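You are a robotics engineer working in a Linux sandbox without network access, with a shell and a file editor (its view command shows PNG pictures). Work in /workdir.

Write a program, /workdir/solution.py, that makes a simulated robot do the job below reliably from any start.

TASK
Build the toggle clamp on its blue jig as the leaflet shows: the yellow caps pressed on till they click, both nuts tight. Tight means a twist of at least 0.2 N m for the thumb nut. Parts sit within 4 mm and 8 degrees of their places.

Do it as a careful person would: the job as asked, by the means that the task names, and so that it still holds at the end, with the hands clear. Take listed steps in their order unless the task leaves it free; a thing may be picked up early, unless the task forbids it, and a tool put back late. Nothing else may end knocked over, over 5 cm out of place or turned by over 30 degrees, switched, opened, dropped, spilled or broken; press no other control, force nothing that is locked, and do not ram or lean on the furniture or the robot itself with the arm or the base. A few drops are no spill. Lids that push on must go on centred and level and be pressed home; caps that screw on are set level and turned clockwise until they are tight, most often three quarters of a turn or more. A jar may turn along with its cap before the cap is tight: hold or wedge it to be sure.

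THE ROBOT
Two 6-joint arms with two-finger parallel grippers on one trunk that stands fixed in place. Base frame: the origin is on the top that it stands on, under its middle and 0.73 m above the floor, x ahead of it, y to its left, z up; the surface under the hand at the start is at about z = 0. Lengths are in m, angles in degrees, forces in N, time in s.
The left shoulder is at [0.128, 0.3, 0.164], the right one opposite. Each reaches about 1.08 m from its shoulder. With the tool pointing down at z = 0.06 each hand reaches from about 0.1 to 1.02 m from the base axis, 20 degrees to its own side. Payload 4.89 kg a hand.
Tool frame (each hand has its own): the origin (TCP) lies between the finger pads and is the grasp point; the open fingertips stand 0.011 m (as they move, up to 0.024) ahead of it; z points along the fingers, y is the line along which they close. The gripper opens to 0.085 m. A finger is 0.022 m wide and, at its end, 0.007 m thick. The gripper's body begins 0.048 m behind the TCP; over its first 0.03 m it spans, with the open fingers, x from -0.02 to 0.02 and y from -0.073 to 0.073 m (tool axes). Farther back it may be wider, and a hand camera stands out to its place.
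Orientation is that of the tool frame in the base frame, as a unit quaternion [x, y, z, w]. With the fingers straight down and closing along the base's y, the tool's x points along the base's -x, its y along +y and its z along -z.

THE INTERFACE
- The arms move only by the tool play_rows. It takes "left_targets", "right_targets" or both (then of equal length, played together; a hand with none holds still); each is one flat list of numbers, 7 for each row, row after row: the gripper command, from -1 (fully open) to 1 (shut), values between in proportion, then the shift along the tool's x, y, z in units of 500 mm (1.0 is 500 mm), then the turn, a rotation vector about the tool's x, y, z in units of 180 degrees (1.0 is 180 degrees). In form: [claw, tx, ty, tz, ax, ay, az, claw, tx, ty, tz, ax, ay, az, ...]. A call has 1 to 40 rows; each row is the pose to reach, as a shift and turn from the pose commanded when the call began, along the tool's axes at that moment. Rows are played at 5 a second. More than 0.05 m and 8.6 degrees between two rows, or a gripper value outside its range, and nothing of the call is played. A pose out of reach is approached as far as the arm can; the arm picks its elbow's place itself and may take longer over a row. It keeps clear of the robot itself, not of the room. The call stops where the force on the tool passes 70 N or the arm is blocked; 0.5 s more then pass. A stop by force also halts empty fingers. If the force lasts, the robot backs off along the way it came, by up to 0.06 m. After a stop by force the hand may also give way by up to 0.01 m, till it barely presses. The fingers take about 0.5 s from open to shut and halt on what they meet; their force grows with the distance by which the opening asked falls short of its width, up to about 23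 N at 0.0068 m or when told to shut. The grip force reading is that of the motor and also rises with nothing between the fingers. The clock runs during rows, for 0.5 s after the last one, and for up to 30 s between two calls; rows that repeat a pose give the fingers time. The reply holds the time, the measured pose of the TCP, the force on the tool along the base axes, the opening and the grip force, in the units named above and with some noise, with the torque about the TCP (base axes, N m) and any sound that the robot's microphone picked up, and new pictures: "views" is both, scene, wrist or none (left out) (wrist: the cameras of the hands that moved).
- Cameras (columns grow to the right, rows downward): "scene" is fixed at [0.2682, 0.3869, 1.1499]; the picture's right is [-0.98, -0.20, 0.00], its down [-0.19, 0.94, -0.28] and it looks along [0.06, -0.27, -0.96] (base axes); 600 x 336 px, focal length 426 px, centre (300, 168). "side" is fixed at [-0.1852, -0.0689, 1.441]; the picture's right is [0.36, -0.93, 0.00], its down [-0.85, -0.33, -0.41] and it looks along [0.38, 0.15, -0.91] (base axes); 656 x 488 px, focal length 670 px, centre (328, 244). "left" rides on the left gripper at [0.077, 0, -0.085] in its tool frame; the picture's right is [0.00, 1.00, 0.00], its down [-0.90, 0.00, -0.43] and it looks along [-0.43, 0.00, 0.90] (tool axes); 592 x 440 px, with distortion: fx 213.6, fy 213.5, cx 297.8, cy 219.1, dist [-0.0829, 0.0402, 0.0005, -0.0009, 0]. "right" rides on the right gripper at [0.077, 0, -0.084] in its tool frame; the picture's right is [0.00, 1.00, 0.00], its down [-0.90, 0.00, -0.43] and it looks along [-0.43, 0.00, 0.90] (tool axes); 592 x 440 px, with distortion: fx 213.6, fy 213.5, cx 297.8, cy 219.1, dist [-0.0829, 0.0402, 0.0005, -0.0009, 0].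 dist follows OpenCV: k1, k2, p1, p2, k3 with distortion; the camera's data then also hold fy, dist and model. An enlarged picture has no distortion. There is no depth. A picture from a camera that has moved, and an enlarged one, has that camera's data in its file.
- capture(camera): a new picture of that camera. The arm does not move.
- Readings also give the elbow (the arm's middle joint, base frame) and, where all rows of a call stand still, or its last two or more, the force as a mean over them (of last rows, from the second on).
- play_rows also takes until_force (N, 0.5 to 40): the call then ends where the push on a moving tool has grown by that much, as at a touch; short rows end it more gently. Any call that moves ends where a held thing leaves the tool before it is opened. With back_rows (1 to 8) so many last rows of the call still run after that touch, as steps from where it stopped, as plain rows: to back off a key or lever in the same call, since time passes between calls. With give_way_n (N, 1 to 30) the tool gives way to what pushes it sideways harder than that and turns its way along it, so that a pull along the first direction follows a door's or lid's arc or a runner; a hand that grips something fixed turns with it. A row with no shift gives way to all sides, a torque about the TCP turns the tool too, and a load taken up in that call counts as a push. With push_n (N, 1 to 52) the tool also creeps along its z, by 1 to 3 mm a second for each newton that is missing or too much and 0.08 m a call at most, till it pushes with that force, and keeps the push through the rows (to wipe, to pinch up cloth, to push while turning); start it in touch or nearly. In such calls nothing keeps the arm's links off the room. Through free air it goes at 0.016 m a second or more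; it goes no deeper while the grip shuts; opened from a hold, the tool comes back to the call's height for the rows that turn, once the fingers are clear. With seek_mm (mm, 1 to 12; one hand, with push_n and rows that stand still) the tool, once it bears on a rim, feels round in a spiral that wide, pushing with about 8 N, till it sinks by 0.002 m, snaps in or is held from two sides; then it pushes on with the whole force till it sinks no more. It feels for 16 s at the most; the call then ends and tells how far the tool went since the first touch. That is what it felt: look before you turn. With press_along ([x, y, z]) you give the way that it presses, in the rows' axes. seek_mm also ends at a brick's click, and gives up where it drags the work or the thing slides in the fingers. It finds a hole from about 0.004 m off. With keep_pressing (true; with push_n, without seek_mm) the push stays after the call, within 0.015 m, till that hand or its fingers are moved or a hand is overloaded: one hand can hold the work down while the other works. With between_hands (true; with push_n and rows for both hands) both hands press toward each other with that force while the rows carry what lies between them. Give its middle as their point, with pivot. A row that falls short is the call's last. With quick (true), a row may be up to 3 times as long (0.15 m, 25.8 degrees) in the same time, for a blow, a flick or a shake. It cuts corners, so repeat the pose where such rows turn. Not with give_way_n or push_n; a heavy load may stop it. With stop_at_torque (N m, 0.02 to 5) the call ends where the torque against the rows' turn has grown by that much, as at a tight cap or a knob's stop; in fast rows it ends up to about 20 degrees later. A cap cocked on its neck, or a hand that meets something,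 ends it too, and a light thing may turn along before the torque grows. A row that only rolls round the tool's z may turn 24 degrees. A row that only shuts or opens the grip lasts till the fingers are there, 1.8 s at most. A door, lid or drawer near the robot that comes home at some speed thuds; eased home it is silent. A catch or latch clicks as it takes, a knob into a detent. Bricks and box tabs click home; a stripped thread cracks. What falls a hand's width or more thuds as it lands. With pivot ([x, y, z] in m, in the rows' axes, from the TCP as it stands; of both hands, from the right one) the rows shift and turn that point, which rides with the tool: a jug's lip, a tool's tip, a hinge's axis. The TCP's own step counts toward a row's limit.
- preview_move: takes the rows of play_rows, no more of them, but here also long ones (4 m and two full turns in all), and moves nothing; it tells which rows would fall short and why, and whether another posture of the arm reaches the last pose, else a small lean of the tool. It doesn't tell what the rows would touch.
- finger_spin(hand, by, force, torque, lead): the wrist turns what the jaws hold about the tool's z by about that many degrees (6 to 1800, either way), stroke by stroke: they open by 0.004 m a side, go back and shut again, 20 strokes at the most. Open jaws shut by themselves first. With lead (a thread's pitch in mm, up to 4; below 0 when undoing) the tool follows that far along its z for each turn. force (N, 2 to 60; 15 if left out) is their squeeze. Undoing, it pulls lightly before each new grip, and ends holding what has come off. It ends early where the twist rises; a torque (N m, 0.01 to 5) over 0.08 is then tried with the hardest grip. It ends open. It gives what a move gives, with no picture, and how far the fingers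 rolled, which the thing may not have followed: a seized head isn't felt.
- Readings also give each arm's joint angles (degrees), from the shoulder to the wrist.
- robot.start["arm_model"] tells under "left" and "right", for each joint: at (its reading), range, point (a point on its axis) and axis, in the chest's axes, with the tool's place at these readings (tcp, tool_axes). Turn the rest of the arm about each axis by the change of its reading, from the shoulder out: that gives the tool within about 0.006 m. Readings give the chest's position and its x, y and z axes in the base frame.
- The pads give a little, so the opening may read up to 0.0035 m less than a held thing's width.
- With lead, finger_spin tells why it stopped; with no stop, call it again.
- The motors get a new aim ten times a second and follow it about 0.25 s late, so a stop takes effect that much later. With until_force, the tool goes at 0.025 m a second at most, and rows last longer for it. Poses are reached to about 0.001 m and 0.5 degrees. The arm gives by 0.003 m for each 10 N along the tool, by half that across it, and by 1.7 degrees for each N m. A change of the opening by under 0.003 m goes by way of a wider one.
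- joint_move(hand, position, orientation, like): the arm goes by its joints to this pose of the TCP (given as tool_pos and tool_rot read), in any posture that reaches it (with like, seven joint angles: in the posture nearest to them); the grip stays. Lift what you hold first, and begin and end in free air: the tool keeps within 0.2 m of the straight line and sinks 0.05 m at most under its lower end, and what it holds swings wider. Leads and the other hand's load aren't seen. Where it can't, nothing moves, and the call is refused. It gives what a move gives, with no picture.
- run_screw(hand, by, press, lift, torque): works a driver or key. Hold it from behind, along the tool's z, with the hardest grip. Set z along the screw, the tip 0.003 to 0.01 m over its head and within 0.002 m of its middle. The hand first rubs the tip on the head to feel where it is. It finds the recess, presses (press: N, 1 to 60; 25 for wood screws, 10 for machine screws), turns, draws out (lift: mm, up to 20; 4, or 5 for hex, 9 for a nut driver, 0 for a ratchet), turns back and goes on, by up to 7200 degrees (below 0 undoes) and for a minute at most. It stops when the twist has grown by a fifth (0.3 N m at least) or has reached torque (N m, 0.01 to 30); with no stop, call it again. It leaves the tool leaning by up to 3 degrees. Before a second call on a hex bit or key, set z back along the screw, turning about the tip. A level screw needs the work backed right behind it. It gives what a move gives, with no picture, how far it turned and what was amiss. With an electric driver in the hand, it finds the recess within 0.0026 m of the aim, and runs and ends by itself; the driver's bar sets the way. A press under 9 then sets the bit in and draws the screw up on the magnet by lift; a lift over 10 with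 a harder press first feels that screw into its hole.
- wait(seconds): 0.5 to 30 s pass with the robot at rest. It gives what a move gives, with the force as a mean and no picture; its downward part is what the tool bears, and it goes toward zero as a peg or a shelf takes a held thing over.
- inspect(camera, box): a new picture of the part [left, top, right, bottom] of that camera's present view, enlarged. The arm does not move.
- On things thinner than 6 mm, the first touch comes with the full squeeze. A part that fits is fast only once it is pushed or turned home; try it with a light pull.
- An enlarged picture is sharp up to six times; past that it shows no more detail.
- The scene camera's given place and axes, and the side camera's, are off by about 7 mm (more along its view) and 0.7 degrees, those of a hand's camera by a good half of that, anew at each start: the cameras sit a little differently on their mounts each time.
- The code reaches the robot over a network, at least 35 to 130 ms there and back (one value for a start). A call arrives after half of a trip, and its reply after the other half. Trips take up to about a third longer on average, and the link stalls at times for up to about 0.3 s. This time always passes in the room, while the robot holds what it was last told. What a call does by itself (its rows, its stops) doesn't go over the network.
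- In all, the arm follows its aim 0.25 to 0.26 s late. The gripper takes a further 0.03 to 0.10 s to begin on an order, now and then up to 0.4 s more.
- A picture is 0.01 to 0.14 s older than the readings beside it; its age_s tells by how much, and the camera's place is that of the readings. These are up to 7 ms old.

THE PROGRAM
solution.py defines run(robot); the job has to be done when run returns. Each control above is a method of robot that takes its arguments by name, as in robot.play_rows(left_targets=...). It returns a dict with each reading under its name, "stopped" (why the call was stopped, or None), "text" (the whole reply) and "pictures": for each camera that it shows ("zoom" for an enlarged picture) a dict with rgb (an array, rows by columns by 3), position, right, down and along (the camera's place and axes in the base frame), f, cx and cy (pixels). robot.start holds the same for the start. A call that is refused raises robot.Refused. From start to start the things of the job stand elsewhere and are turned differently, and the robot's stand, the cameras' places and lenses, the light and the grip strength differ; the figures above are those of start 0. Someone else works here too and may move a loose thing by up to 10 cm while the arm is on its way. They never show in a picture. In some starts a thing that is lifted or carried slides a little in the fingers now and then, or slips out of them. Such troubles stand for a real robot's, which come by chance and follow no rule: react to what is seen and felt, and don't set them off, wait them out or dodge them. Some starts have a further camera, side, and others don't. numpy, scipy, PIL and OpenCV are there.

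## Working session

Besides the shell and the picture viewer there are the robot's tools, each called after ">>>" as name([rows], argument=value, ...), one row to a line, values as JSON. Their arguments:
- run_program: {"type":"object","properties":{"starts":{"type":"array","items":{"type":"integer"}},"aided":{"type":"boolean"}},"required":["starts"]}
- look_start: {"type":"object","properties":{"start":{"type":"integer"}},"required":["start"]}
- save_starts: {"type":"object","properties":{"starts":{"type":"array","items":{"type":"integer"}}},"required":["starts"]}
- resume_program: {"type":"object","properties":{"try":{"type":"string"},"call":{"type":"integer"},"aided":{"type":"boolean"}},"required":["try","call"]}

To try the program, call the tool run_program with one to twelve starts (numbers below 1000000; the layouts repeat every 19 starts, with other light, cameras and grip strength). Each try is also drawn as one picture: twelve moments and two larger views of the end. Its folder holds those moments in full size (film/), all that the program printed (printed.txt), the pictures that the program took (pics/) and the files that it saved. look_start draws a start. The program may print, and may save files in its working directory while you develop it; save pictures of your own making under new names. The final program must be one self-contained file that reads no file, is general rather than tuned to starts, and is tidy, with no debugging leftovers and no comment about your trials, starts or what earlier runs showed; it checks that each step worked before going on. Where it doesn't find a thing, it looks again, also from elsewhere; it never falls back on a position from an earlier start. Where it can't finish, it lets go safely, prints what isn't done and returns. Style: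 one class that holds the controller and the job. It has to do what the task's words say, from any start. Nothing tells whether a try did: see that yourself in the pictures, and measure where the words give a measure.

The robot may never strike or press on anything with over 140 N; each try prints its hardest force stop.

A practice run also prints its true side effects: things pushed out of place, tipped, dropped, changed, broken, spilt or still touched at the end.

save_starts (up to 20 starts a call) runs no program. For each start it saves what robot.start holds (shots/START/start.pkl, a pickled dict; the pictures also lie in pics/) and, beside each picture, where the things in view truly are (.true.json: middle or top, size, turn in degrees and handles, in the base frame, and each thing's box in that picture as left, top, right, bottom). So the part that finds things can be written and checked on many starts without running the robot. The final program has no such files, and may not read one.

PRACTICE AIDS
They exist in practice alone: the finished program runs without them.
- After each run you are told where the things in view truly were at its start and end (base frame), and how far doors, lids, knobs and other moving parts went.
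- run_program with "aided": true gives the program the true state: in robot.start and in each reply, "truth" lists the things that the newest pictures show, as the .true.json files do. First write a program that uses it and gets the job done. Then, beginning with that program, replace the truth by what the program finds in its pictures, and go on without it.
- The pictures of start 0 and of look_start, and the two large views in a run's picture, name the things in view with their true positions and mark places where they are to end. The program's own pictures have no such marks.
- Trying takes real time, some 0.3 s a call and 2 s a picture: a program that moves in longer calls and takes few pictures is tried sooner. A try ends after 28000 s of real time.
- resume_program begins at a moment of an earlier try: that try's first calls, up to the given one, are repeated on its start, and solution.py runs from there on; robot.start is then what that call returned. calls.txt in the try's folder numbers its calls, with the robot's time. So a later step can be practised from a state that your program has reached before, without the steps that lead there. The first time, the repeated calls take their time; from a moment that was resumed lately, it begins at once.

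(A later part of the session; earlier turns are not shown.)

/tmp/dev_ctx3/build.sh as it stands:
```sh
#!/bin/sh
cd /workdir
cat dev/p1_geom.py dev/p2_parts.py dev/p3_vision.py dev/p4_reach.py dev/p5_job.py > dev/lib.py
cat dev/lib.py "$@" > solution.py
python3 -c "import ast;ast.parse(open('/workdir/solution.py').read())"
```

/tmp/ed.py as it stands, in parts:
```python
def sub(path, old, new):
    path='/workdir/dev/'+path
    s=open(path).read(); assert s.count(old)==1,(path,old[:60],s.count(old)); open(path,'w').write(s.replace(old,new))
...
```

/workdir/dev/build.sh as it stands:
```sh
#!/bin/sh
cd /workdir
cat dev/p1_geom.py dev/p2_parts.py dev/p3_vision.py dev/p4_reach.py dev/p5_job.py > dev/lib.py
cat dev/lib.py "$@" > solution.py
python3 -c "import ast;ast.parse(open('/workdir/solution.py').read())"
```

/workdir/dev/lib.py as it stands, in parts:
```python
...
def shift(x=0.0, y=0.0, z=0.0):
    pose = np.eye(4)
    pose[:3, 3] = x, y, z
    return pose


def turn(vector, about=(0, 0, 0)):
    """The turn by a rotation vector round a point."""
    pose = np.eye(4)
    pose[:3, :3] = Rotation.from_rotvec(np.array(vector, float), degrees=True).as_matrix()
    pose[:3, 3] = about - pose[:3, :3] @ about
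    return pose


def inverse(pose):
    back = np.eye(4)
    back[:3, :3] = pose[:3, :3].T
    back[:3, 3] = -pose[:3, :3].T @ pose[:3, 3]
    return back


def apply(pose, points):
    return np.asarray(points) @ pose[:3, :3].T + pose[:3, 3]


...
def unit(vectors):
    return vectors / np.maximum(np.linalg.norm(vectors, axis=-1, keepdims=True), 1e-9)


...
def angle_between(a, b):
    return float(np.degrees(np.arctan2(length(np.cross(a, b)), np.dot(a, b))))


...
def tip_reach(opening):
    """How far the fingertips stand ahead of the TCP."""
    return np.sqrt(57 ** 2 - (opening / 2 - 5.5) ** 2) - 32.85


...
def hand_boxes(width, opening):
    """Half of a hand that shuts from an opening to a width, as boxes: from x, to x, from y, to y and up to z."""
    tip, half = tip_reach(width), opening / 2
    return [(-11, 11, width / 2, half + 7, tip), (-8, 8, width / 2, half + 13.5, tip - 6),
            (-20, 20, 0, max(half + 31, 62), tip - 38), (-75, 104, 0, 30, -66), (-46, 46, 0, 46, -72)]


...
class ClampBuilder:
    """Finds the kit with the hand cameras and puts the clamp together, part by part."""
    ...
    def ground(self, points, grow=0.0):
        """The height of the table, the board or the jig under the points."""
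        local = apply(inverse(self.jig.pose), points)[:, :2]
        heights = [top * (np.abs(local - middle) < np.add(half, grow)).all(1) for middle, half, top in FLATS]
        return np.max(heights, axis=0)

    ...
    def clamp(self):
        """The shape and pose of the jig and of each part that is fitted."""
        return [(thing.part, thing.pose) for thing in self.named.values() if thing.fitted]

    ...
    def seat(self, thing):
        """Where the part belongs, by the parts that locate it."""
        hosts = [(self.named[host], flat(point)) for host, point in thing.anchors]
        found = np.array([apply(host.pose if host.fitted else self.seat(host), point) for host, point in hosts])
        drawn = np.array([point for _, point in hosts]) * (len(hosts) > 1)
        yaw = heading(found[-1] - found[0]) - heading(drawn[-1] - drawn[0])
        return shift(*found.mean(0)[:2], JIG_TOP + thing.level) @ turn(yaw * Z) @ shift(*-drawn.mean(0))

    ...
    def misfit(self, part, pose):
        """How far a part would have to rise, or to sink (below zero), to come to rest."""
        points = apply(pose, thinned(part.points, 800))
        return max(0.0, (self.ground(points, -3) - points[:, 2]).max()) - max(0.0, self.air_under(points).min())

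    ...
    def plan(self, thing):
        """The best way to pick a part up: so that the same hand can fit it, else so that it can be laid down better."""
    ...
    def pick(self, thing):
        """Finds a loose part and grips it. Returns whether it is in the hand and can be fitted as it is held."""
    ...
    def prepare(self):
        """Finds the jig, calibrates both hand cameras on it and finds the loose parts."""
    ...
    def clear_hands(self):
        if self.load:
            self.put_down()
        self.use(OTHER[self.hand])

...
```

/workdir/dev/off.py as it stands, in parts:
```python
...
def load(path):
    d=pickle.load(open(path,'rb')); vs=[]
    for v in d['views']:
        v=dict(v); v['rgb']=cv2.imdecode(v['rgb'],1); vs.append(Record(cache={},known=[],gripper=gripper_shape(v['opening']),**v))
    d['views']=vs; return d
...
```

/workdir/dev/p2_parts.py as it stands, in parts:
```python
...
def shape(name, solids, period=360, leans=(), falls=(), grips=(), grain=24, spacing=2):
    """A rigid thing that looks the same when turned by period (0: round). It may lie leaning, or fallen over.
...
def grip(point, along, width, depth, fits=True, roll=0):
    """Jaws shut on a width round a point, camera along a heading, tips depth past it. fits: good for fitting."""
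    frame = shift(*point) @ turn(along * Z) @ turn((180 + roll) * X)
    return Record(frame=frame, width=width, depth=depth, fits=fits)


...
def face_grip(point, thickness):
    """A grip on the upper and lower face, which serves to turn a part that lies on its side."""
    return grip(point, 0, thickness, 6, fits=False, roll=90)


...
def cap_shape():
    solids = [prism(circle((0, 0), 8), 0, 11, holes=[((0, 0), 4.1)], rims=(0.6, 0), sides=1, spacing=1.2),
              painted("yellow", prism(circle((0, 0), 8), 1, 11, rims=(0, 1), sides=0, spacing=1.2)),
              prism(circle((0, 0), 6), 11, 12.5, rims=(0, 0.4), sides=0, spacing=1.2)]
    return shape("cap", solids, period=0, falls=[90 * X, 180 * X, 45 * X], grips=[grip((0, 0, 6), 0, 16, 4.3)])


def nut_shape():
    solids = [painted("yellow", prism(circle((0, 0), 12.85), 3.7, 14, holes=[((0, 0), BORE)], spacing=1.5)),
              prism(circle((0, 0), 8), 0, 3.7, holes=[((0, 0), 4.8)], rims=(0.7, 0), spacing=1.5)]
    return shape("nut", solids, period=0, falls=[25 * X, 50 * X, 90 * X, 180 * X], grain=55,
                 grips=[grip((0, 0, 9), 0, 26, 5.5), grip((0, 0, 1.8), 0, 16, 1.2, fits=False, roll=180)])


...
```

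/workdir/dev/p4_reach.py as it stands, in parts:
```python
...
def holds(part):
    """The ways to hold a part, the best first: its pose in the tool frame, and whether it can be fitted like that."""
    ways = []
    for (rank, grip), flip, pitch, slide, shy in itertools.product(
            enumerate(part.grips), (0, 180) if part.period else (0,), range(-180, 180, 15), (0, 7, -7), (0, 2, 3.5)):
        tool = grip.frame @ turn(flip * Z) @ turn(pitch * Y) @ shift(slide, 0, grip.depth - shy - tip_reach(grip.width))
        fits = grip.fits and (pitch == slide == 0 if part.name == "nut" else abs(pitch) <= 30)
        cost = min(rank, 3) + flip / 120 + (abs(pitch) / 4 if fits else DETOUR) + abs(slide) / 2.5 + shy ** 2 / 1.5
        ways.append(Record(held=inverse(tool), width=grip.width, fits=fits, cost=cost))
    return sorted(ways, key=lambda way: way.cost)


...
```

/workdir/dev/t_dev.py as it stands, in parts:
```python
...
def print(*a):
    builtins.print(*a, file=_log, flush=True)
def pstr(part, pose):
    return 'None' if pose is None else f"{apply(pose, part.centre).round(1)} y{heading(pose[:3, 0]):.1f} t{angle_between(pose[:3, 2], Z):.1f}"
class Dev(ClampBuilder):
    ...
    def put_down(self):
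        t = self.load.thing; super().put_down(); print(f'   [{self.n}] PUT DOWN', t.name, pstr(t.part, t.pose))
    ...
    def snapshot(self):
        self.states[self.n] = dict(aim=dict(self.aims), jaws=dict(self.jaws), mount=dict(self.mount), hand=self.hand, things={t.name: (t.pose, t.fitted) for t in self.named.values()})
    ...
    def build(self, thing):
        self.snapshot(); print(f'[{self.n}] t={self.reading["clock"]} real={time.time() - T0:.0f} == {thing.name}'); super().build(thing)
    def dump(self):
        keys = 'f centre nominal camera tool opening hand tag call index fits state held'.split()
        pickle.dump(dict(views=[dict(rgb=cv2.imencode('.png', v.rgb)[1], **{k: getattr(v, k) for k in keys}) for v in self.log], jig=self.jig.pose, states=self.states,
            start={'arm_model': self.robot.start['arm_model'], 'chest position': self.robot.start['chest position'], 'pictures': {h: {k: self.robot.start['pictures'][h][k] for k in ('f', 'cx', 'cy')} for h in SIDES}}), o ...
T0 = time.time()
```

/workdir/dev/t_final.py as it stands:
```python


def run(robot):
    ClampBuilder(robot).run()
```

```bash
cd /workdir && for s in 22 23 26; do echo == $s; grep -n -E "nut" runs/021_start$s/log.txt | cut -c1-170 | grep -E "grasp|DROP|LOST|PUT|t1[5-8][0-9]|recovered|FAILED" ; done; cat > dev/o_flip.py <<'E'
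from off import *
b=ClampBuilder(Record(start=pickle.load(open('../shots/7/start.pkl','rb')))); b.jig.pose=shift(313,50,25)@turn(-90*Z)
for t in b.things[:-1]: t.pose=b.seat(t); t.fitted=True
t=b.things[-1]
for c in ((402,-313),(450,-200),(250,-250),(400,250),(200,-20)):
    t.pose=shift(*c,17)@turn(180*X)@shift(*-t.part.centre); t.pose=shift(z=b.misfit(t.part,t.pose))@t.pose
    p=b.plan(t)
    held=inverse(p.pick)@t.pose
    print(c,p.hand,p.width,p.fits,round(p.cost,1),'lean',angle_between(p.pick[:3,2],-Z).__round__(),'tcp',p.pick[:3,3]-apply(t.pose,t.part.centre),'held',apply(held,t.part.centre),held[:3,2], 'tips', [apply(p.pick,(x,0,tip_reach(p.width))).round(1)-apply(t.pose,t.part.centre)*[1,1,0] for x in (-11,11)])
E
cd dev && python o_flip.py
```

```text
== 22
185:   [476] grasp left nut left fits True cost 1.6 yaw 4 lean 0 w 25.3 True
186:   [477] DROP left nut [245.84 -22.91 109.  ]
187:   [477] LOST left nut [259.7  25.9 109.7] [263.2  49.9  65.2] y0.0 t0.0
200:   [523] grasp left nut left fits True cost 1.8 yaw 63 lean 1 w 25.6 True
201:   [525] DROP left nut [273.59 -35.51 108.89]
202:   [525] LOST left nut [268.9  21.8 108.8] [263.2  49.9  65.2] y0.0 t0.0
217:   [542] fit v105 examine left nut 25 [271.2 -52.7  31.9] y-1.2 t179.2 0.62 [0.6  0.65] [ 0.    0.01 -1.  ]
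218:   NO PLAN left nut [271.2 -52.7  31.9] y-1.2 t179.2
222:   [548] fit v107 examine left nut 1 [ 280.  -102.2   30.8] y6.2 t178.8 0.65 [0.66] [-0.01 -0.02 -1.  ]
226:   [551] fit v108 examine left nut 25 [ 279.6 -102.4   31.9] y30.4 t179.8 0.66 [0.68 0.65] [-0. -0. -1.]
227:   [555] fit v109 pick left nut 1 [ 279.7 -102.4   32.1] y32.4 t179.6 0.53 [0.64 0.65 0.3 ] [ 0.01 -0.   -1.  ]
231:   [561] fit v111 examine left nut 1 [ 279.4 -102.5   31.8] y0.1 t179.4 0.68 [0.68] [-0.01  0.01 -1.  ]
234:   [564] fit v112 examine left nut 1 [271.3 -52.6  30.6] y-175.5 t178.5 0.51 [0.56 0.58] [-0.01  0.02 -1.  ]
235:   [564] fit v112 examine left nut 25 [271.4 -52.4  31.7] y5.3 t174.8 0.53 [0.49 0.65] [ 0.06 -0.07 -1.  ]
236:   NO PLAN left nut [271.4 -52.4  31.7] y5.3 t174.8
241:   [571] fit v114 examine left nut 13 [ 280.  -102.2   32.5] y32.8 t179.5 0.67 [0.67] [ 0.01  0.   -1.  ]
243:   [575] fit v115 examine left nut 1 [ 279.9 -102.4   32.2] y29.8 t179.7 0.68 [0.67 0.69] [-0.  0. -1.]
244:   [575] fit v115 examine left nut 25 [ 279.9 -102.4   32.2] y29.7 t179.7 0.68 [0.67 0.7 ] [-0.  0. -1.]
245:   [578] fit v116 pick left nut 1 [ 279.9 -102.4   32. ] y21.7 t179.4 0.54 [0.67 0.65 0.29] [ 0.01  0.   -1.  ]
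260:   [617] fit v127 examine left nut 25 [270.3 -52.1  40.3] y-75.4 t160.0 0.44 [0.27 0.61] [ 0.3  -0.16 -0.94]
261:   [620] fit v128 pick left nut 1 [270.2 -52.2  39.9] y-98.6 t162.3 0.41 [0.26 0.58 0.4 ] [ 0.2  -0.23 -0.95]
262:   [624] fit v129 pick left nut 1 [270.4 -52.2  39.6] y-94.9 t162.4 0.36 [0.58 0.4  0.11] [ 0.21 -0.22 -0.95]
275:stock left nut [173.6  68.   25.4] y83.7 t100.8; right nut [177.1  15.7  21.3] y110.1 t164.9
283:   [716] fit v154 pick left nut 1 [271.6 -51.8  30.7] y-139.7 t177.4 0.48 [0.66 0.44] [-0.04  0.01 -1.  ]
284:   NO PLAN left nut [271.6 -51.8  30.7] y-139.7 t177.4
285:FAILED the left nut could not be fitted
287:   [720] fit v155 examine right nut 1 [ 279.8 -102.3   32.1] y-5.7 t179.4 0.68 [0.68] [ 0.01  0.   -1.  ]
288:   [723] fit v156 pick right nut 1 [ 279.7 -102.2   31.8] y171.7 t179.4 0.68 [0.67 0.69] [-0.01 -0.01 -1.  ]
289:   [726] fit v157 pick right nut 1 [ 279.7 -102.3   32. ] y170.5 t179.7 0.65 [0.68 0.64 0.63] [-0. -0. -1.]
290:   [730] grasp right nut left fits False cost 74.3 yaw -39 lean 30 w 24.2 True
292:   [739] PUT DOWN right nut [ 263.4 -200.1   17. ] y-89.9 t0.0
301:   [759] fit v164 examine right nut 25 [ 264.6 -206.7   20.5] y-118.0 t163.6 0.31 [0.29 0.34] [ 0.27 -0.07 -0.96]
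302:stock left nut [273.1 -45.1  64.7] y-128.7 t166.1; right nut [176.9 -27.8  25.7] y77.5 t110.2
318:FAILED the right nut was not found
== 23
166:   [433] grasp left nut left fits True cost 1.9 yaw -51 lean 1 w 25.4 True
167:   [434] DROP left nut [ 311.66 -195.94  107.56]
168:   [434] LOST left nut [ 318.9 -138.5  108.1] [ 318.4 -137.9   32.1] y-175.8 t0.4
172:   [440] fit v90 examine left nut 1 [ 344.6 -179.2   17.3] y1.2 t179.5 0.71 [0.71] [-0.   -0.01 -1.  ]
173:   [443] fit v91 pick left nut 1 [ 344.7 -179.1   16.8] y3.7 t179.8 0.52 [0.68 0.36] [ 0. -0. -1.]
177:   [449] fit v93 examine left nut 1 [ 344.7 -179.3   17. ] y-1.2 t179.7 0.67 [0.67] [-0. -0. -1.]
178:   [449] fit v93 examine left nut 13 [ 344.6 -179.3   17.1] y35.1 t179.6 0.74 [0.74] [-0.   -0.01 -1.  ]
179:   [452] fit v94 pick left nut 1 [ 344.7 -179.2   16.8] y35.8 t179.6 0.52 [0.73 0.31] [-0.   -0.01 -1.  ]
183:   [458] fit v96 examine left nut 1 [ 344.3 -179.3   17.1] y-1.6 t179.5 0.70 [0.7] [-0.01 -0.   -1.  ]
184:   [461] fit v97 pick left nut 1 [ 344.5 -179.2   16.7] y177.6 t179.5 0.40 [0.69 0.11] [ 0.01  0.   -1.  ]
197:   [504] grasp left nut right fits True cost 1.5 yaw 180 lean 0 w 25.5 True
198:   [505] DROP left nut [176.57 -58.93 108.95]
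199:   [505] LOST left nut [218.4 -34.8 107.9] [218.4 -34.8  17. ] y-0.1 t0.4
207:   [525] grasp left nut right fits True cost 1.6 yaw -25 lean 1 w 25.4 True
209:   [534] PUT DOWN left nut [282.8 190.   17. ] y-180.0 t0.0
210:   nut recovered
242:FAILED the right nut was not found
== 26
142:   [394] grasp left nut right fits True cost 1.6 yaw -1 lean 0 w 25.9 True
143:   [395] DROP left nut [289.21 -68.39 110.31]
144:   [395] LOST left nut [305.  -10.6 109.9] [305.1 -10.8  32. ] y-0.3 t0.1
151:   [408] grasp left nut right fits True cost 1.6 yaw -15 lean 1 w 25.6 True
152:   [409] DROP left nut [288.87 -72.   108.93]
153:   [409] LOST left nut [303.2  -9.6 110. ] [303.1  -9.8  32.1] y6.3 t0.9
160:   [427] grasp left nut right fits True cost 1.7 yaw 25 lean 0 w 25.5 True
162:   [440] PUT DOWN left nut [ 283.1 -200.1   17. ] y-180.0 t0.0
163:   nut recovered
167:   [450] grasp right nut right fits True cost 1.5 yaw 128 lean 0 w 25.5 True
168:   [451] DROP right nut [ 373.78 -132.05  108.94]
169:   [451] LOST right nut [346.4 -76.4 108.1] [346.5 -76.5  32. ] y1.7 t0.2
181:   [474] grasp right nut right fits False cost 38.8 yaw -142 lean 16 w 24.2 True
184:   [479] LOST right nut [ 373.  -212.8  118. ] [ 375.9 -190.5   23.2] y-176.1 t72.0
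185:   [479] PUT DOWN right nut [ 375.9 -190.5   23.2] y-176.1 t72.0
189:   [486] fit v93 examine right nut 1 [ 382.3 -226.2   17.1] y9.9 t179.5 0.62 [0.62] [ 0.01 -0.   -1.  ]
190:   [486] fit v93 examine right nut 13 [ 382.3 -226.2   17.2] y0.9 t179.5 0.63 [0.63] [ 0.01 -0.   -1.  ]
192:   [490] fit v94 examine right nut 1 [ 382.2 -226.2   17. ] y1.1 t179.6 0.65 [0.62 0.68] [ 0.   -0.01 -1.  ]
193:   [490] fit v94 examine right nut 25 [ 382.2 -226.2   17. ] y1.0 t179.5 0.65 [0.62 0.68] [ 0.   -0.01 -1.  ]
194:   [493] fit v95 pick right nut 1 [ 382.2 -226.2   16.8] y7.9 t179.4 0.50 [0.63 0.67 0.2 ] [ 0.01 -0.01 -1.  ]
198:   [499] fit v97 examine right nut 1 [ 382.1 -226.2   16.9] y-6.6 t179.7 0.69 [0.69] [-0. -0. -1.]
199:   [502] fit v98 pick right nut 1 [ 382.2 -226.2   16.8] y-2.5 t179.5 0.66 [0.69 0.63] [ 0.   -0.01 -1.  ]
200:   [506] grasp right nut right fits False cost 74.3 yaw -3 lean 30 w 25.0 True
202:   [517] PUT DOWN right nut [ 373.1 -230.    17. ] y-146.9 t0.0
207:   [528] grasp right nut right fits True cost 1.6 yaw -89 lean 1 w 25.1 True
208:   [529] DROP right nut [ 357.92 -101.66  111.25]
209:   [529] LOST right nut [327.4 -48.2 110.4] [312.6 -25.4  65.2] y0.0 t0.0
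221:   [555] grasp right nut right fits True cost 12.2 yaw -95 lean 39 w 25.5 True
223:   [564] PUT DOWN right nut [ 373.1 -200.    17. ] y-0.0 t0.0
224:   nut recovered
(402, -313) right 16 False 59.6 lean 45 tcp [-6.33 10.96 27.75] held [10.68 -0.   28.57] [ 0.71 -0.    0.71] tips [array([  6.1, -10.5,  35.5]), array([-1.7,  2.9, 19.9])]
(450, -200) right 16 False 59.2 lean 45 tcp [-12.65   0.    27.75] held [10.68 -0.   28.57] [ 0.71 -0.    0.71] tips [array([12.2,  0. , 35.5]), array([-3.4,  0. , 19.9])]
(250, -250) right 16 False 59.8 lean 45 tcp [-6.33 10.96 27.75] held [10.68 -0.   28.57] [ 0.71 -0.    0.71] tips [array([  6.1, -10.5,  35.5]), array([-1.7,  2.9, 19.9])]
(400, 250) left 16 False 61.8 lean 45 tcp [ 0.   12.65 27.75] held [10.68 -0.   28.57] [ 0.71 -0.    0.71] tips [array([  0. , -12.2,  35.5]), array([ 0. ,  3.4, 19.9])]
(200, -20) right 16 False 60.0 lean 45 tcp [ 0.   12.65 27.75] held [10.68 -0.   28.57] [ 0.71 -0.    0.71] tips [array([  0. , -12.2,  35.5]), array([ 0. ,  3.4, 19.9])]
```

```bash
cd /workdir && mkdir -p tmp/bak8 && cp dev/p?_*.py tmp/bak8/ && cp solution.py tmp/final_031.py && cat dev/ed.py && cd dev && python - <<'E'
from ed import *
sub('p2_parts.py','''grips=[grip((0, 0, 9), 0, 26, 5.5), grip((0, 0, 1.8), 0, 16, 1.2, fits=False, roll=180)])''',
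'''grips=[grip((0, 0, 9), 0, 26, 5.5), grip((0, 0, 7.5), 0, 26, 3.5, fits=False, roll=180),
                        grip((0, 0, 1.8), 0, 16, 1.2, fits=False, roll=180)])''')
sub('p4_reach.py','''        ways.append(Record(held=inverse(tool), width=grip.width, fits=fits, cost=cost))
''','''        if shy <= grip.depth:
            ways.append(Record(held=inverse(tool), width=grip.width, fits=fits, cost=cost))
''')
E
cat > o_flip.py <<'E'
from off import *
b=ClampBuilder(Record(start=pickle.load(open('../shots/7/start.pkl','rb')))); b.jig.pose=shift(313,50,25)@turn(-90*Z)
for k in (-1,5):
  for t in b.things: t.pose=b.seat(t); t.fitted=True
  t=b.things[k]; t.fitted=False
  for tilt in (180,90):
   for c in ((402,-313),(450,-200),(250,-250),(400,250),(200,-20),(262,-52)):
    t.pose=shift(*c,17)@turn(c[0]*Z)@turn(tilt*X)@shift(*-t.part.centre); t.pose=shift(z=b.misfit(t.part,t.pose))@t.pose
    p=b.plan(t)
    if p is None: print(t.name,tilt,c,None); continue
    held=inverse(p.pick)@t.pose
    down=p.place@inverse(held)
    print(t.name,tilt,c,p.hand,p.width,p.fits,round(p.cost,1),'lean',round(angle_between(p.pick[:3,2],-Z)),'cam','up' if p.pick[2,0]>0 else 'down','held',apply(held,t.part.centre), 'tips', [apply(p.pick,(x,0,tip_reach(p.width))).round(1)[2] for x in (-11,11)],
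      '| put tilt',round(angle_between(p.place[:3,2],Z)),'lean',round(angle_between(down[:3,2],-Z)),'fall',apply(p.place,t.part.points)[:,2].min().round(1))
E
./build.sh t_final.py 2>/dev/null || (cd .. && dev/build.sh dev/t_final.py); python o_flip.py
```

```text
def sub(path, old, new):
    path='/workdir/dev/'+path
    s=open(path).read(); assert s.count(old)==1,(path,old[:60],s.count(old)); open(path,'w').write(s.replace(old,new))
def between(path, start, end, new):
    path='/workdir/dev/'+path
    s=open(path).read(); a=s.index(start); b=s.index(end,a+1) if end else len(s); open(path,'w').write(s[:a]+new+s[b:])
right nut 180 (402, -313) right 26 False 60.3 lean 45 cam down held [ 6.65 -0.   19.8 ] tips [np.float64(26.8), np.float64(11.2)] | put tilt 80 lean 126 fall 5.6
right nut 180 (450, -200) right 26 False 59.7 lean 45 cam down held [ 6.65 -0.   19.8 ] tips [np.float64(26.8), np.float64(11.2)] | put tilt 80 lean 97 fall 5.6
right nut 180 (250, -250) right 26 False 60.2 lean 45 cam down held [ 6.65 -0.   19.8 ] tips [np.float64(26.8), np.float64(11.2)] | put tilt 80 lean 125 fall 5.6
right nut 180 (400, 250) left 26 False 63.8 lean 45 cam down held [ 6.65 -0.   21.8 ] tips [np.float64(28.2), np.float64(12.6)] | put tilt 80 lean 71 fall 4.5
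right nut 180 (200, -20) right 26 False 61.9 lean 45 cam down held [ 6.65 -0.   21.8 ] tips [np.float64(28.2), np.float64(12.6)] | put tilt 80 lean 111 fall 4.5
right nut 180 (262, -52) left 26 False 63.4 lean 60 cam up held [-6.57 -0.   21.9 ] tips [np.float64(27.3), np.float64(46.3)] | put tilt 77 lean 161 fall 1.5
right nut 90 (402, -313) right 26 False 22.0 lean 45 cam up held [ 1.41 -0.   19.57] tips [np.float64(11.1), np.float64(26.7)] | put tilt 16 lean 47 fall 0.7
right nut 90 (450, -200) right 26 False 22.2 lean 30 cam up held [ 1.73 -0.   19.15] tips [np.float64(12.5), np.float64(23.5)] | put tilt 16 lean 61 fall 2.2
right nut 90 (250, -250) right 26 False 24.5 lean 0 cam down held [-2.    0.   18.15] tips [np.float64(17.3), np.float64(17.3)] | put tilt 35 lean 90 fall 2.4
right nut 90 (400, 250) right 26 False 22.6 lean 30 cam up held [ 1.73  0.   19.15] tips [np.float64(12.5), np.float64(23.5)] | put tilt 16 lean 61 fall 2.2
right nut 90 (200, -20) right 26 False 24.9 lean 0 cam down held [-2.   -0.   18.15] tips [np.float64(11.2), np.float64(11.2)] | put tilt 35 lean 90 fall 2.4
right nut 90 (262, -52) right 26 False 30.9 lean 15 cam down held [-7.48 -0.   22.28] tips [np.float64(37.4), np.float64(31.7)] | put tilt 20 lean 76 fall 0.0
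right cap 180 (402, -313) right 16 False 63.1 lean 45 cam down held [ 7.16 -0.03 21.99] tips [np.float64(27.6), np.float64(12.0)] | put tilt 80 lean 126 fall 9.1
right cap 180 (450, -200) right 16 False 62.6 lean 45 cam down held [ 7.2  -0.08 21.94] tips [np.float64(27.6), np.float64(12.0)] | put tilt 80 lean 97 fall 9.1
right cap 180 (250, -250) right 16 False 63.1 lean 45 cam down held [ 7.2   0.01 21.95] tips [np.float64(27.6), np.float64(12.0)] | put tilt 80 lean 71 fall 9.1
right cap 180 (400, 250) left 16 False 65.2 lean 45 cam down held [ 7.16 -0.03 21.99] tips [np.float64(27.6), np.float64(12.0)] | put tilt 80 lean 125 fall 9.1
right cap 180 (200, -20) right 16 False 89.4 lean 15 cam up held [ 0.01  0.03 22.06] tips [np.float64(1.4), np.float64(7.1)] | put tilt 116 lean 50 fall 12.4
right cap 180 (262, -52) left 16 False 69.4 lean 60 cam up held [-7.2   0.01 23.45] tips [np.float64(27.6), np.float64(46.7)] | put tilt 77 lean 43 fall 5.2
right cap 90 (402, -313) right 16 False 24.5 lean 15 cam up held [-0.25 -0.   19.77] tips [np.float64(11.0), np.float64(16.7)] | put tilt 32 lean 77 fall 2.8
right cap 90 (450, -200) right 16 False 24.4 lean 15 cam up held [-0.25 -0.   19.77] tips [np.float64(11.0), np.float64(16.7)] | put tilt 32 lean 77 fall 2.8
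right cap 90 (250, -250) right 16 False 25.2 lean 0 cam down held [ 0.25  0.   19.76] tips [np.float64(13.6), np.float64(13.6)] | put tilt 35 lean 90 fall 3.9
right cap 90 (400, 250) right 16 False 24.8 lean 15 cam up held [-0.25  0.   19.77] tips [np.float64(11.0), np.float64(16.7)] | put tilt 32 lean 77 fall 2.8
right cap 90 (200, -20) None
right cap 90 (262, -52) None
```

```bash
cd /workdir/dev && python - <<'E'
from ed import *
sub('p2_parts.py','''    return shape("cap", solids, period=0, falls=[90 * X, 180 * X, 45 * X], grips=[grip((0, 0, 6), 0, 16, 4.3)])''',
'''    return shape("cap", solids, period=0, falls=[90 * X, 180 * X, 45 * X],
                 grips=[grip((0, 0, 6), 0, 16, 4.3), face_grip((0, 0, 6.25), 12.5)])''')
sub('p2_parts.py','''                        grip((0, 0, 1.8), 0, 16, 1.2, fits=False, roll=180)])''',
'''                        face_grip((0, 0, 7), 14), grip((0, 0, 1.8), 0, 16, 1.2, fits=False, roll=180)])''')
E
cd .. && dev/build.sh dev/t_final.py; cd dev; cat > o_small.py <<'E'
from off import *
import multiprocessing as mp
b=ClampBuilder(Record(start=pickle.load(open('../shots/7/start.pkl','rb')))); b.jig.pose=shift(313,50,25)@turn(-90*Z)
def one(seed):
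    rng=np.random.default_rng(seed); k=[4,5,7,8][seed%4]
    for i,t in enumerate(b.things): t.pose=b.seat(t) if i<k else None; t.fitted=i<k
    t=b.things[k]; tilt=[180,90,0][seed%3]
    for _ in range(100):
        c=rng.uniform((160,-330),(520,200))
        pose=shift(*c,17)@turn(rng.uniform(0,360)*Z)@turn(tilt*X)@shift(*-t.part.centre)
        pts=apply(pose,t.part.points); g=b.ground(pts)
        if g.min()!=g.max(): continue
        pose=shift(z=g[0]-pts[:,2].min())@pose; pts=apply(pose,t.part.points)
        rest=np.vstack([apply(p,q.points) for q,p in b.clamp()]); rest=rest[rest[:,2]>26]
        if cKDTree(rest[:,:2]).query(pts[:,:2])[0].min()>1: break
    t.pose=pose; t0=time.time(); p=b.plan(t); dt=time.time()-t0
    if p is None: return (t.part.name,tilt,c.round(),g[0],None,dt)
    return (t.part.name,tilt,c.round(),g[0],(p.width,p.fits,round(p.cost),round(angle_between(p.pick[:3,2],-Z)),round(angle_between(p.place[:3,2],Z)),round(apply(p.place,t.part.points)[:,2].min()) if not p.fits else 0),dt)
if __name__=='__main__':
    with mp.Pool(2) as p: R=p.map(one,range(int(sys.argv[1])))
    import collections
    print('none',[(r[0],r[1],r[2].tolist(),r[3]) for r in R if r[4] is None])
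    C=collections.Counter((r[0],r[1],r[4][0],r[4][1],r[4][3],r[4][4],r[4][5]) for r in R if r[4])
    for k in sorted(C): print(k,C[k])
    print('time',np.percentile([r[5] for r in R],[50,90,100]))
E
timeout 550 python o_small.py 180
```

```text
none [('nut', 90, [370.0, 20.0], np.float64(25.0))]
('cap', 0, 16, True, 0, 180, 0) 29
('cap', 0, 16, True, 15, 165, 0) 1
('cap', 90, 12.5, False, 0, 47, 10) 1
('cap', 90, 12.5, False, 15, 47, 7) 1
('cap', 90, 16, False, 0, 35, 0) 2
('cap', 90, 16, False, 0, 35, 4) 5
('cap', 90, 16, False, 0, 47, 2) 1
('cap', 90, 16, False, 15, 20, 0) 2
('cap', 90, 16, False, 15, 20, 5) 4
('cap', 90, 16, False, 15, 32, 3) 14
('cap', 180, 16, False, 30, 95, 3) 1
('cap', 180, 16, False, 30, 95, 9) 1
('cap', 180, 16, False, 45, 80, 9) 25
('cap', 180, 16, False, 45, 92, 7) 1
('cap', 180, 16, False, 60, 77, 6) 1
('cap', 180, 16, False, 60, 77, 8) 1
('nut', 0, 26, False, 15, 7, 0) 1
('nut', 0, 26, True, 0, 180, 0) 29
('nut', 90, 14, False, 0, 47, 8) 1
('nut', 90, 14, False, 15, 47, 8) 1
('nut', 90, 26, False, 0, 35, 0) 1
('nut', 90, 26, False, 0, 35, 2) 2
('nut', 90, 26, False, 0, 47, 0) 2
('nut', 90, 26, False, 15, 20, 3) 2
('nut', 90, 26, False, 30, 16, 2) 12
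('nut', 90, 26, False, 30, 22, 6) 1
('nut', 90, 26, False, 45, 16, 1) 7
('nut', 180, 26, False, 30, 95, 0) 1
('nut', 180, 26, False, 30, 95, 6) 1
('nut', 180, 26, False, 45, 80, 4) 3
('nut', 180, 26, False, 45, 80, 6) 16
('nut', 180, 26, False, 45, 92, 3) 5
('nut', 180, 26, False, 60, 77, 3) 4
time [ 4.2   8.82 17.28]
```

```bash
cd /workdir && diff tmp/final_031.py solution.py; cat dev/t_full.py dev/t_final.py; cat dev/odd; ls runs | tail -8
```

```text
368c368,369
<     return shape("cap", solids, period=0, falls=[90 * X, 180 * X, 45 * X], grips=[grip((0, 0, 6), 0, 16, 4.3)])
---
>     return shape("cap", solids, period=0, falls=[90 * X, 180 * X, 45 * X],
>                  grips=[grip((0, 0, 6), 0, 16, 4.3), face_grip((0, 0, 6.25), 12.5)])
375c376,377
<                  grips=[grip((0, 0, 9), 0, 26, 5.5), grip((0, 0, 1.8), 0, 16, 1.2, fits=False, roll=180)])
---
>                  grips=[grip((0, 0, 9), 0, 26, 5.5), grip((0, 0, 7.5), 0, 26, 3.5, fits=False, roll=180),
>                         face_grip((0, 0, 7), 14), grip((0, 0, 1.8), 0, 16, 1.2, fits=False, roll=180)])
840c842,843
<         ways.append(Record(held=inverse(tool), width=grip.width, fits=fits, cost=cost))
---
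>         if shy <= grip.depth:
>             ways.append(Record(held=inverse(tool), width=grip.width, fits=fits, cost=cost))
def run(robot):
    b = Dev(robot)
    try: b.run()
    except Exception:
        import traceback; print(traceback.format_exc()); raise
    finally: b.snapshot(); print('end', b.n, b.reading['clock'], round(time.time() - T0), 'cpu', round(time.process_time())); b.dump()


def run(robot):
    ClampBuilder(robot).run()
#!/bin/sh
# odd RUN START... : only the unusual lines of the logs
r=$1; shift
for s in "$@"; do echo "=== $s  snaps $(grep -c 'heard: snap' /workdir/runs/${r}_start$s/log.txt) wrings $(grep -c 'wring True' /workdir/runs/${r}_start$s/log.txt)"
sed 's/  */ /g; s/\[ /[/g; s/\.0\b//g' /workdir/runs/${r}_start$s/log.txt | grep -v "^stock foot\|^\[.*==\|grasp.*fits True.*True$\|spin [0-9]* False\|spin 900 True [0-9][0-9]\? \|^ None\|^ stopped in\|heard: snap\|SEEK\|torque grew\|wring True\|screwed.*True\|insert.*True\|verified v[0-9]*+0.*True\|load v.* True 0.[6-9]\|fit v.*\(pick\|examine\).* 0\.[6-9][0-9] \[[^]]*\] \[\|^The clamp is built" | sed 's/STOP play_rows stopped in //; s/; the commanded.*//' | cut -c1-140; done
030_start76
030_start77
031_start83
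031_start85
031_start86
031_start90
031_start91
031_start93
```

```bash
cd /workdir && cat > dev/t_flip.py <<'E'
import sys
real_holds, real_upright = holds, set_upright
def steep_holds(part):
    ways = [w for w in real_holds(part) if abs(angle_between(-inverse(w.held)[:3, 2], Z) - 45) < 1 and w.width == part.grips[0].width]
    return ways
def over(part, way):
    tool = inverse(way.held)
    hand = apply(tool, [(x, y, end) for x0, x1, _, y1, end in hand_boxes(way.width, way.width + 12) for x in (x0, x1) for y in (y1, -y1)])
    slant, axis = angle_between(-tool[:3, 2], Z), unit(np.cross(Z, tool[:3, 2]))
    pose = turn((slant + TIP[0]) * axis) @ shift(*-part.centre)
    bottom = (part.points @ pose[2, :3]).min()
    fall = max(0, bottom + 1.5 - (hand @ pose[2, :3]).min())
    return shift(z=fall - bottom - pose[2, 3]) @ pose, fall / 2
TIP = [66]
class Flipper(Dev):
    def __init__(self, robot):
        super().__init__(robot); self.truth = []; self.now = None
    def call(self, control, **k):
        r = super().call(control, **k)
        if control == 'inspect' and 'truth' in r:
            T = r['truth']; self.truth = T['things'] if isinstance(T, dict) else T
        return r
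    def look(self, point, radius):
        v = super().look(point, radius); v.tag = sys._getframe(2 if sys._getframe(1).f_code.co_name == 'look_from' else 1).f_code.co_name
        v.state['truth'] = [(t['name'], t.get('centre'), t.get('yaw'), t.get('tilt')) for t in self.truth]
        if v.tag in ('locate', 'examine') and self.now:
            print('      truth', [(np.round(1000 * np.array(c)).tolist(), y, tl) for n, c, y, tl in v.state['truth'] if n.split()[-1] == self.now.part.name])
        return v
    def search(self, thing, views):
        p = super().search(thing, views)
        if len(views) == 1: print(f'   [{self.n}] search v{views[0].index}', thing.name, pstr(thing.part, p))
        return p
    def fit(self, thing):
        self.put_down(); print('   RECOVERED', thing.name); return True
    def run(self):
        global holds, set_upright
        self.prepare()
        for name, tip in (('left nut', 66), ('left cap', 66), ('right nut', 45), ('right cap', 66)):
            thing = self.now = self.named[name]; TIP[0] = tip
            try:
                holds, set_upright = steep_holds, over
                self.pick(thing)
                if self.load: self.put_down()
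                holds, set_upright = real_holds, real_upright
                print('   TUMBLED', name)
                self.build(thing)
            except RuntimeError as e:
                print('FAILED', e)
        self.clear_hands()
def run(robot):
    b = Flipper(robot)
    try: b.run()
    except Exception:
        import traceback; print(traceback.format_exc()); raise
    finally: b.snapshot(); print('end', b.n, b.reading['clock'], round(time.time() - T0), 'cpu', round(time.process_time())); b.dump()
E
dev/build.sh dev/t_dev.py dev/t_flip.py
```

```text
(no output)
```

>>> run_program(starts=[83,90,86], aided=true)

```text
start 83: the program ran to its end; ended at 780 s after 366 calls; force stops 0; side effects: none; picture: runs/032_start83/film.png
truly, at the start (base frame, m): clamp foot middle [0.223, 0.361, 0.032], turned 79.0 degrees; clamp arm middle [0.405, 0.314, 0.025], turned -66.0 degrees; short link middle [0.191, 0.007, 0.015], turned -14.0 degrees; clamp handle middle [0.55, -0.263, 0.014], turned -6.0 degrees; cover strap middle [0.537, -0.088, 0.014], turned 140.0 degrees; pivot cap middle [0.159, -0.158, 0.006], turned -25.0 degrees; pivot cap middle [0.162, 0.067, 0.006], turned -120.0 degrees; thumb nut middle [0.397, -0.32, 0.017], turned 0.0 degrees; thumb nut middle [0.26, -0.152, 0.017], turned 13.0 degrees; toggle clamp leaflet middle [0.65, 0.363, 0.133], turned -91.0 degrees; toggle clamp kit board middle [0.373, 0.02, 0.006], turned -90.0 degrees; clamp jig middle [0.35, 0.02, 0.025], turned -90.0 degrees
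truly, at the end (base frame, m): clamp foot middle [0.223, 0.361, 0.032], turned 79.0 degrees; clamp arm middle [0.405, 0.314, 0.025], turned -66.0 degrees; short link middle [0.191, 0.007, 0.015], turned -14.0 degrees; clamp handle middle [0.55, -0.263, 0.014], turned -6.0 degrees; cover strap middle [0.537, -0.088, 0.014], turned 140.0 degrees; pivot cap middle [0.284, -0.26, 0.016], turned -6.0 degrees; pivot cap middle [0.298, 0.196, 0.016], turned 37.0 degrees; thumb nut middle [0.403, -0.289, 0.017], turned 3.0 degrees; thumb nut middle [0.313, -0.201, 0.017], turned 42.0 degrees

start 90: the program ran to its end; ended at 430 s after 223 calls; force stops 0; side effects: none; picture: runs/032_start90/film.png
truly, at the start (base frame, m): clamp foot middle [0.267, 0.305, 0.032], turned 88.0 degrees; clamp arm middle [0.435, 0.216, 0.025], turned -1.0 degrees; short link middle [0.179, 0.236, 0.015], turned 151.0 degrees; clamp handle middle [0.465, -0.376, 0.017], turned 68.0 degrees; cover strap middle [0.54, -0.007, 0.014], turned -155.0 degrees; pivot cap middle [0.219, -0.151, 0.016], turned -117.0 degrees; pivot cap middle [0.303, -0.325, 0.016], turned -175.0 degrees; thumb nut middle [0.189, -0.262, 0.007], turned -53.0 degrees; thumb nut middle [0.197, -0.351, 0.007], turned 129.0 degrees; toggle clamp leaflet middle [0.645, 0.31, 0.133], turned -90.0 degrees; clamp jig middle [0.351, -0.03, 0.025], turned -90.0 degrees; toggle clamp kit board middle [0.373, -0.03, 0.006], turned -90.0 degrees
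truly, at the end (base frame, m): clamp foot middle [0.267, 0.305, 0.032], turned 88.0 degrees; clamp arm middle [0.435, 0.216, 0.025], turned -1.0 degrees; short link middle [0.179, 0.236, 0.015], turned 151.0 degrees; clamp handle middle [0.465, -0.376, 0.017], turned 68.0 degrees; cover strap middle [0.54, -0.007, 0.014], turned -155.0 degrees; pivot cap middle [0.342, -0.22, 0.016], turned -135.0 degrees; pivot cap middle [0.312, -0.339, 0.016], turned -164.0 degrees; thumb nut middle [0.37, -0.282, 0.017], turned -81.0 degrees; thumb nut middle [0.283, -0.25, 0.017], turned -177.0 degrees

start 86: the program ran to its end; ended at 496 s after 250 calls; force stops 0; side effects: none; picture: runs/032_start86/film.png
truly, at the start (base frame, m): clamp foot middle [0.202, 0.266, 0.032], turned 121.0 degrees; clamp arm middle [0.413, 0.263, 0.025], turned 117.0 degrees; short link middle [0.151, -0.022, 0.023], turned 64.0 degrees; clamp handle middle [0.501, 0.047, 0.014], turned -47.0 degrees; cover strap middle [0.391, -0.306, 0.018], turned 164.0 degrees; pivot cap middle [0.249, -0.369, 0.006], turned 84.0 degrees; pivot cap middle [0.386, -0.206, 0.016], turned 92.0 degrees; thumb nut middle [0.222, -0.326, 0.017], turned -80.0 degrees; thumb nut middle [0.399, -0.148, 0.017], turned -88.0 degrees; toggle clamp leaflet middle [0.595, 0.36, 0.133], turned -90.0 degrees; toggle clamp kit board middle [0.323, 0.02, 0.006], turned -90.0 degrees; clamp jig middle [0.3, 0.02, 0.025], turned -90.0 degrees
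truly, at the end (base frame, m): clamp foot middle [0.202, 0.266, 0.032], turned 121.0 degrees; clamp arm middle [0.413, 0.263, 0.025], turned 117.0 degrees; short link middle [0.151, -0.022, 0.023], turned 64.0 degrees; clamp handle middle [0.501, 0.047, 0.014], turned -47.0 degrees; cover strap middle [0.391, -0.306, 0.018], turned 164.0 degrees; pivot cap middle [0.233, -0.23, 0.016], turned 115.0 degrees; pivot cap middle [0.384, -0.2, 0.016], turned 99.0 degrees; thumb nut middle [0.262, -0.291, 0.017], turned 29.0 degrees; thumb nut middle [0.324, -0.23, 0.017], turned 17.0 degrees
```

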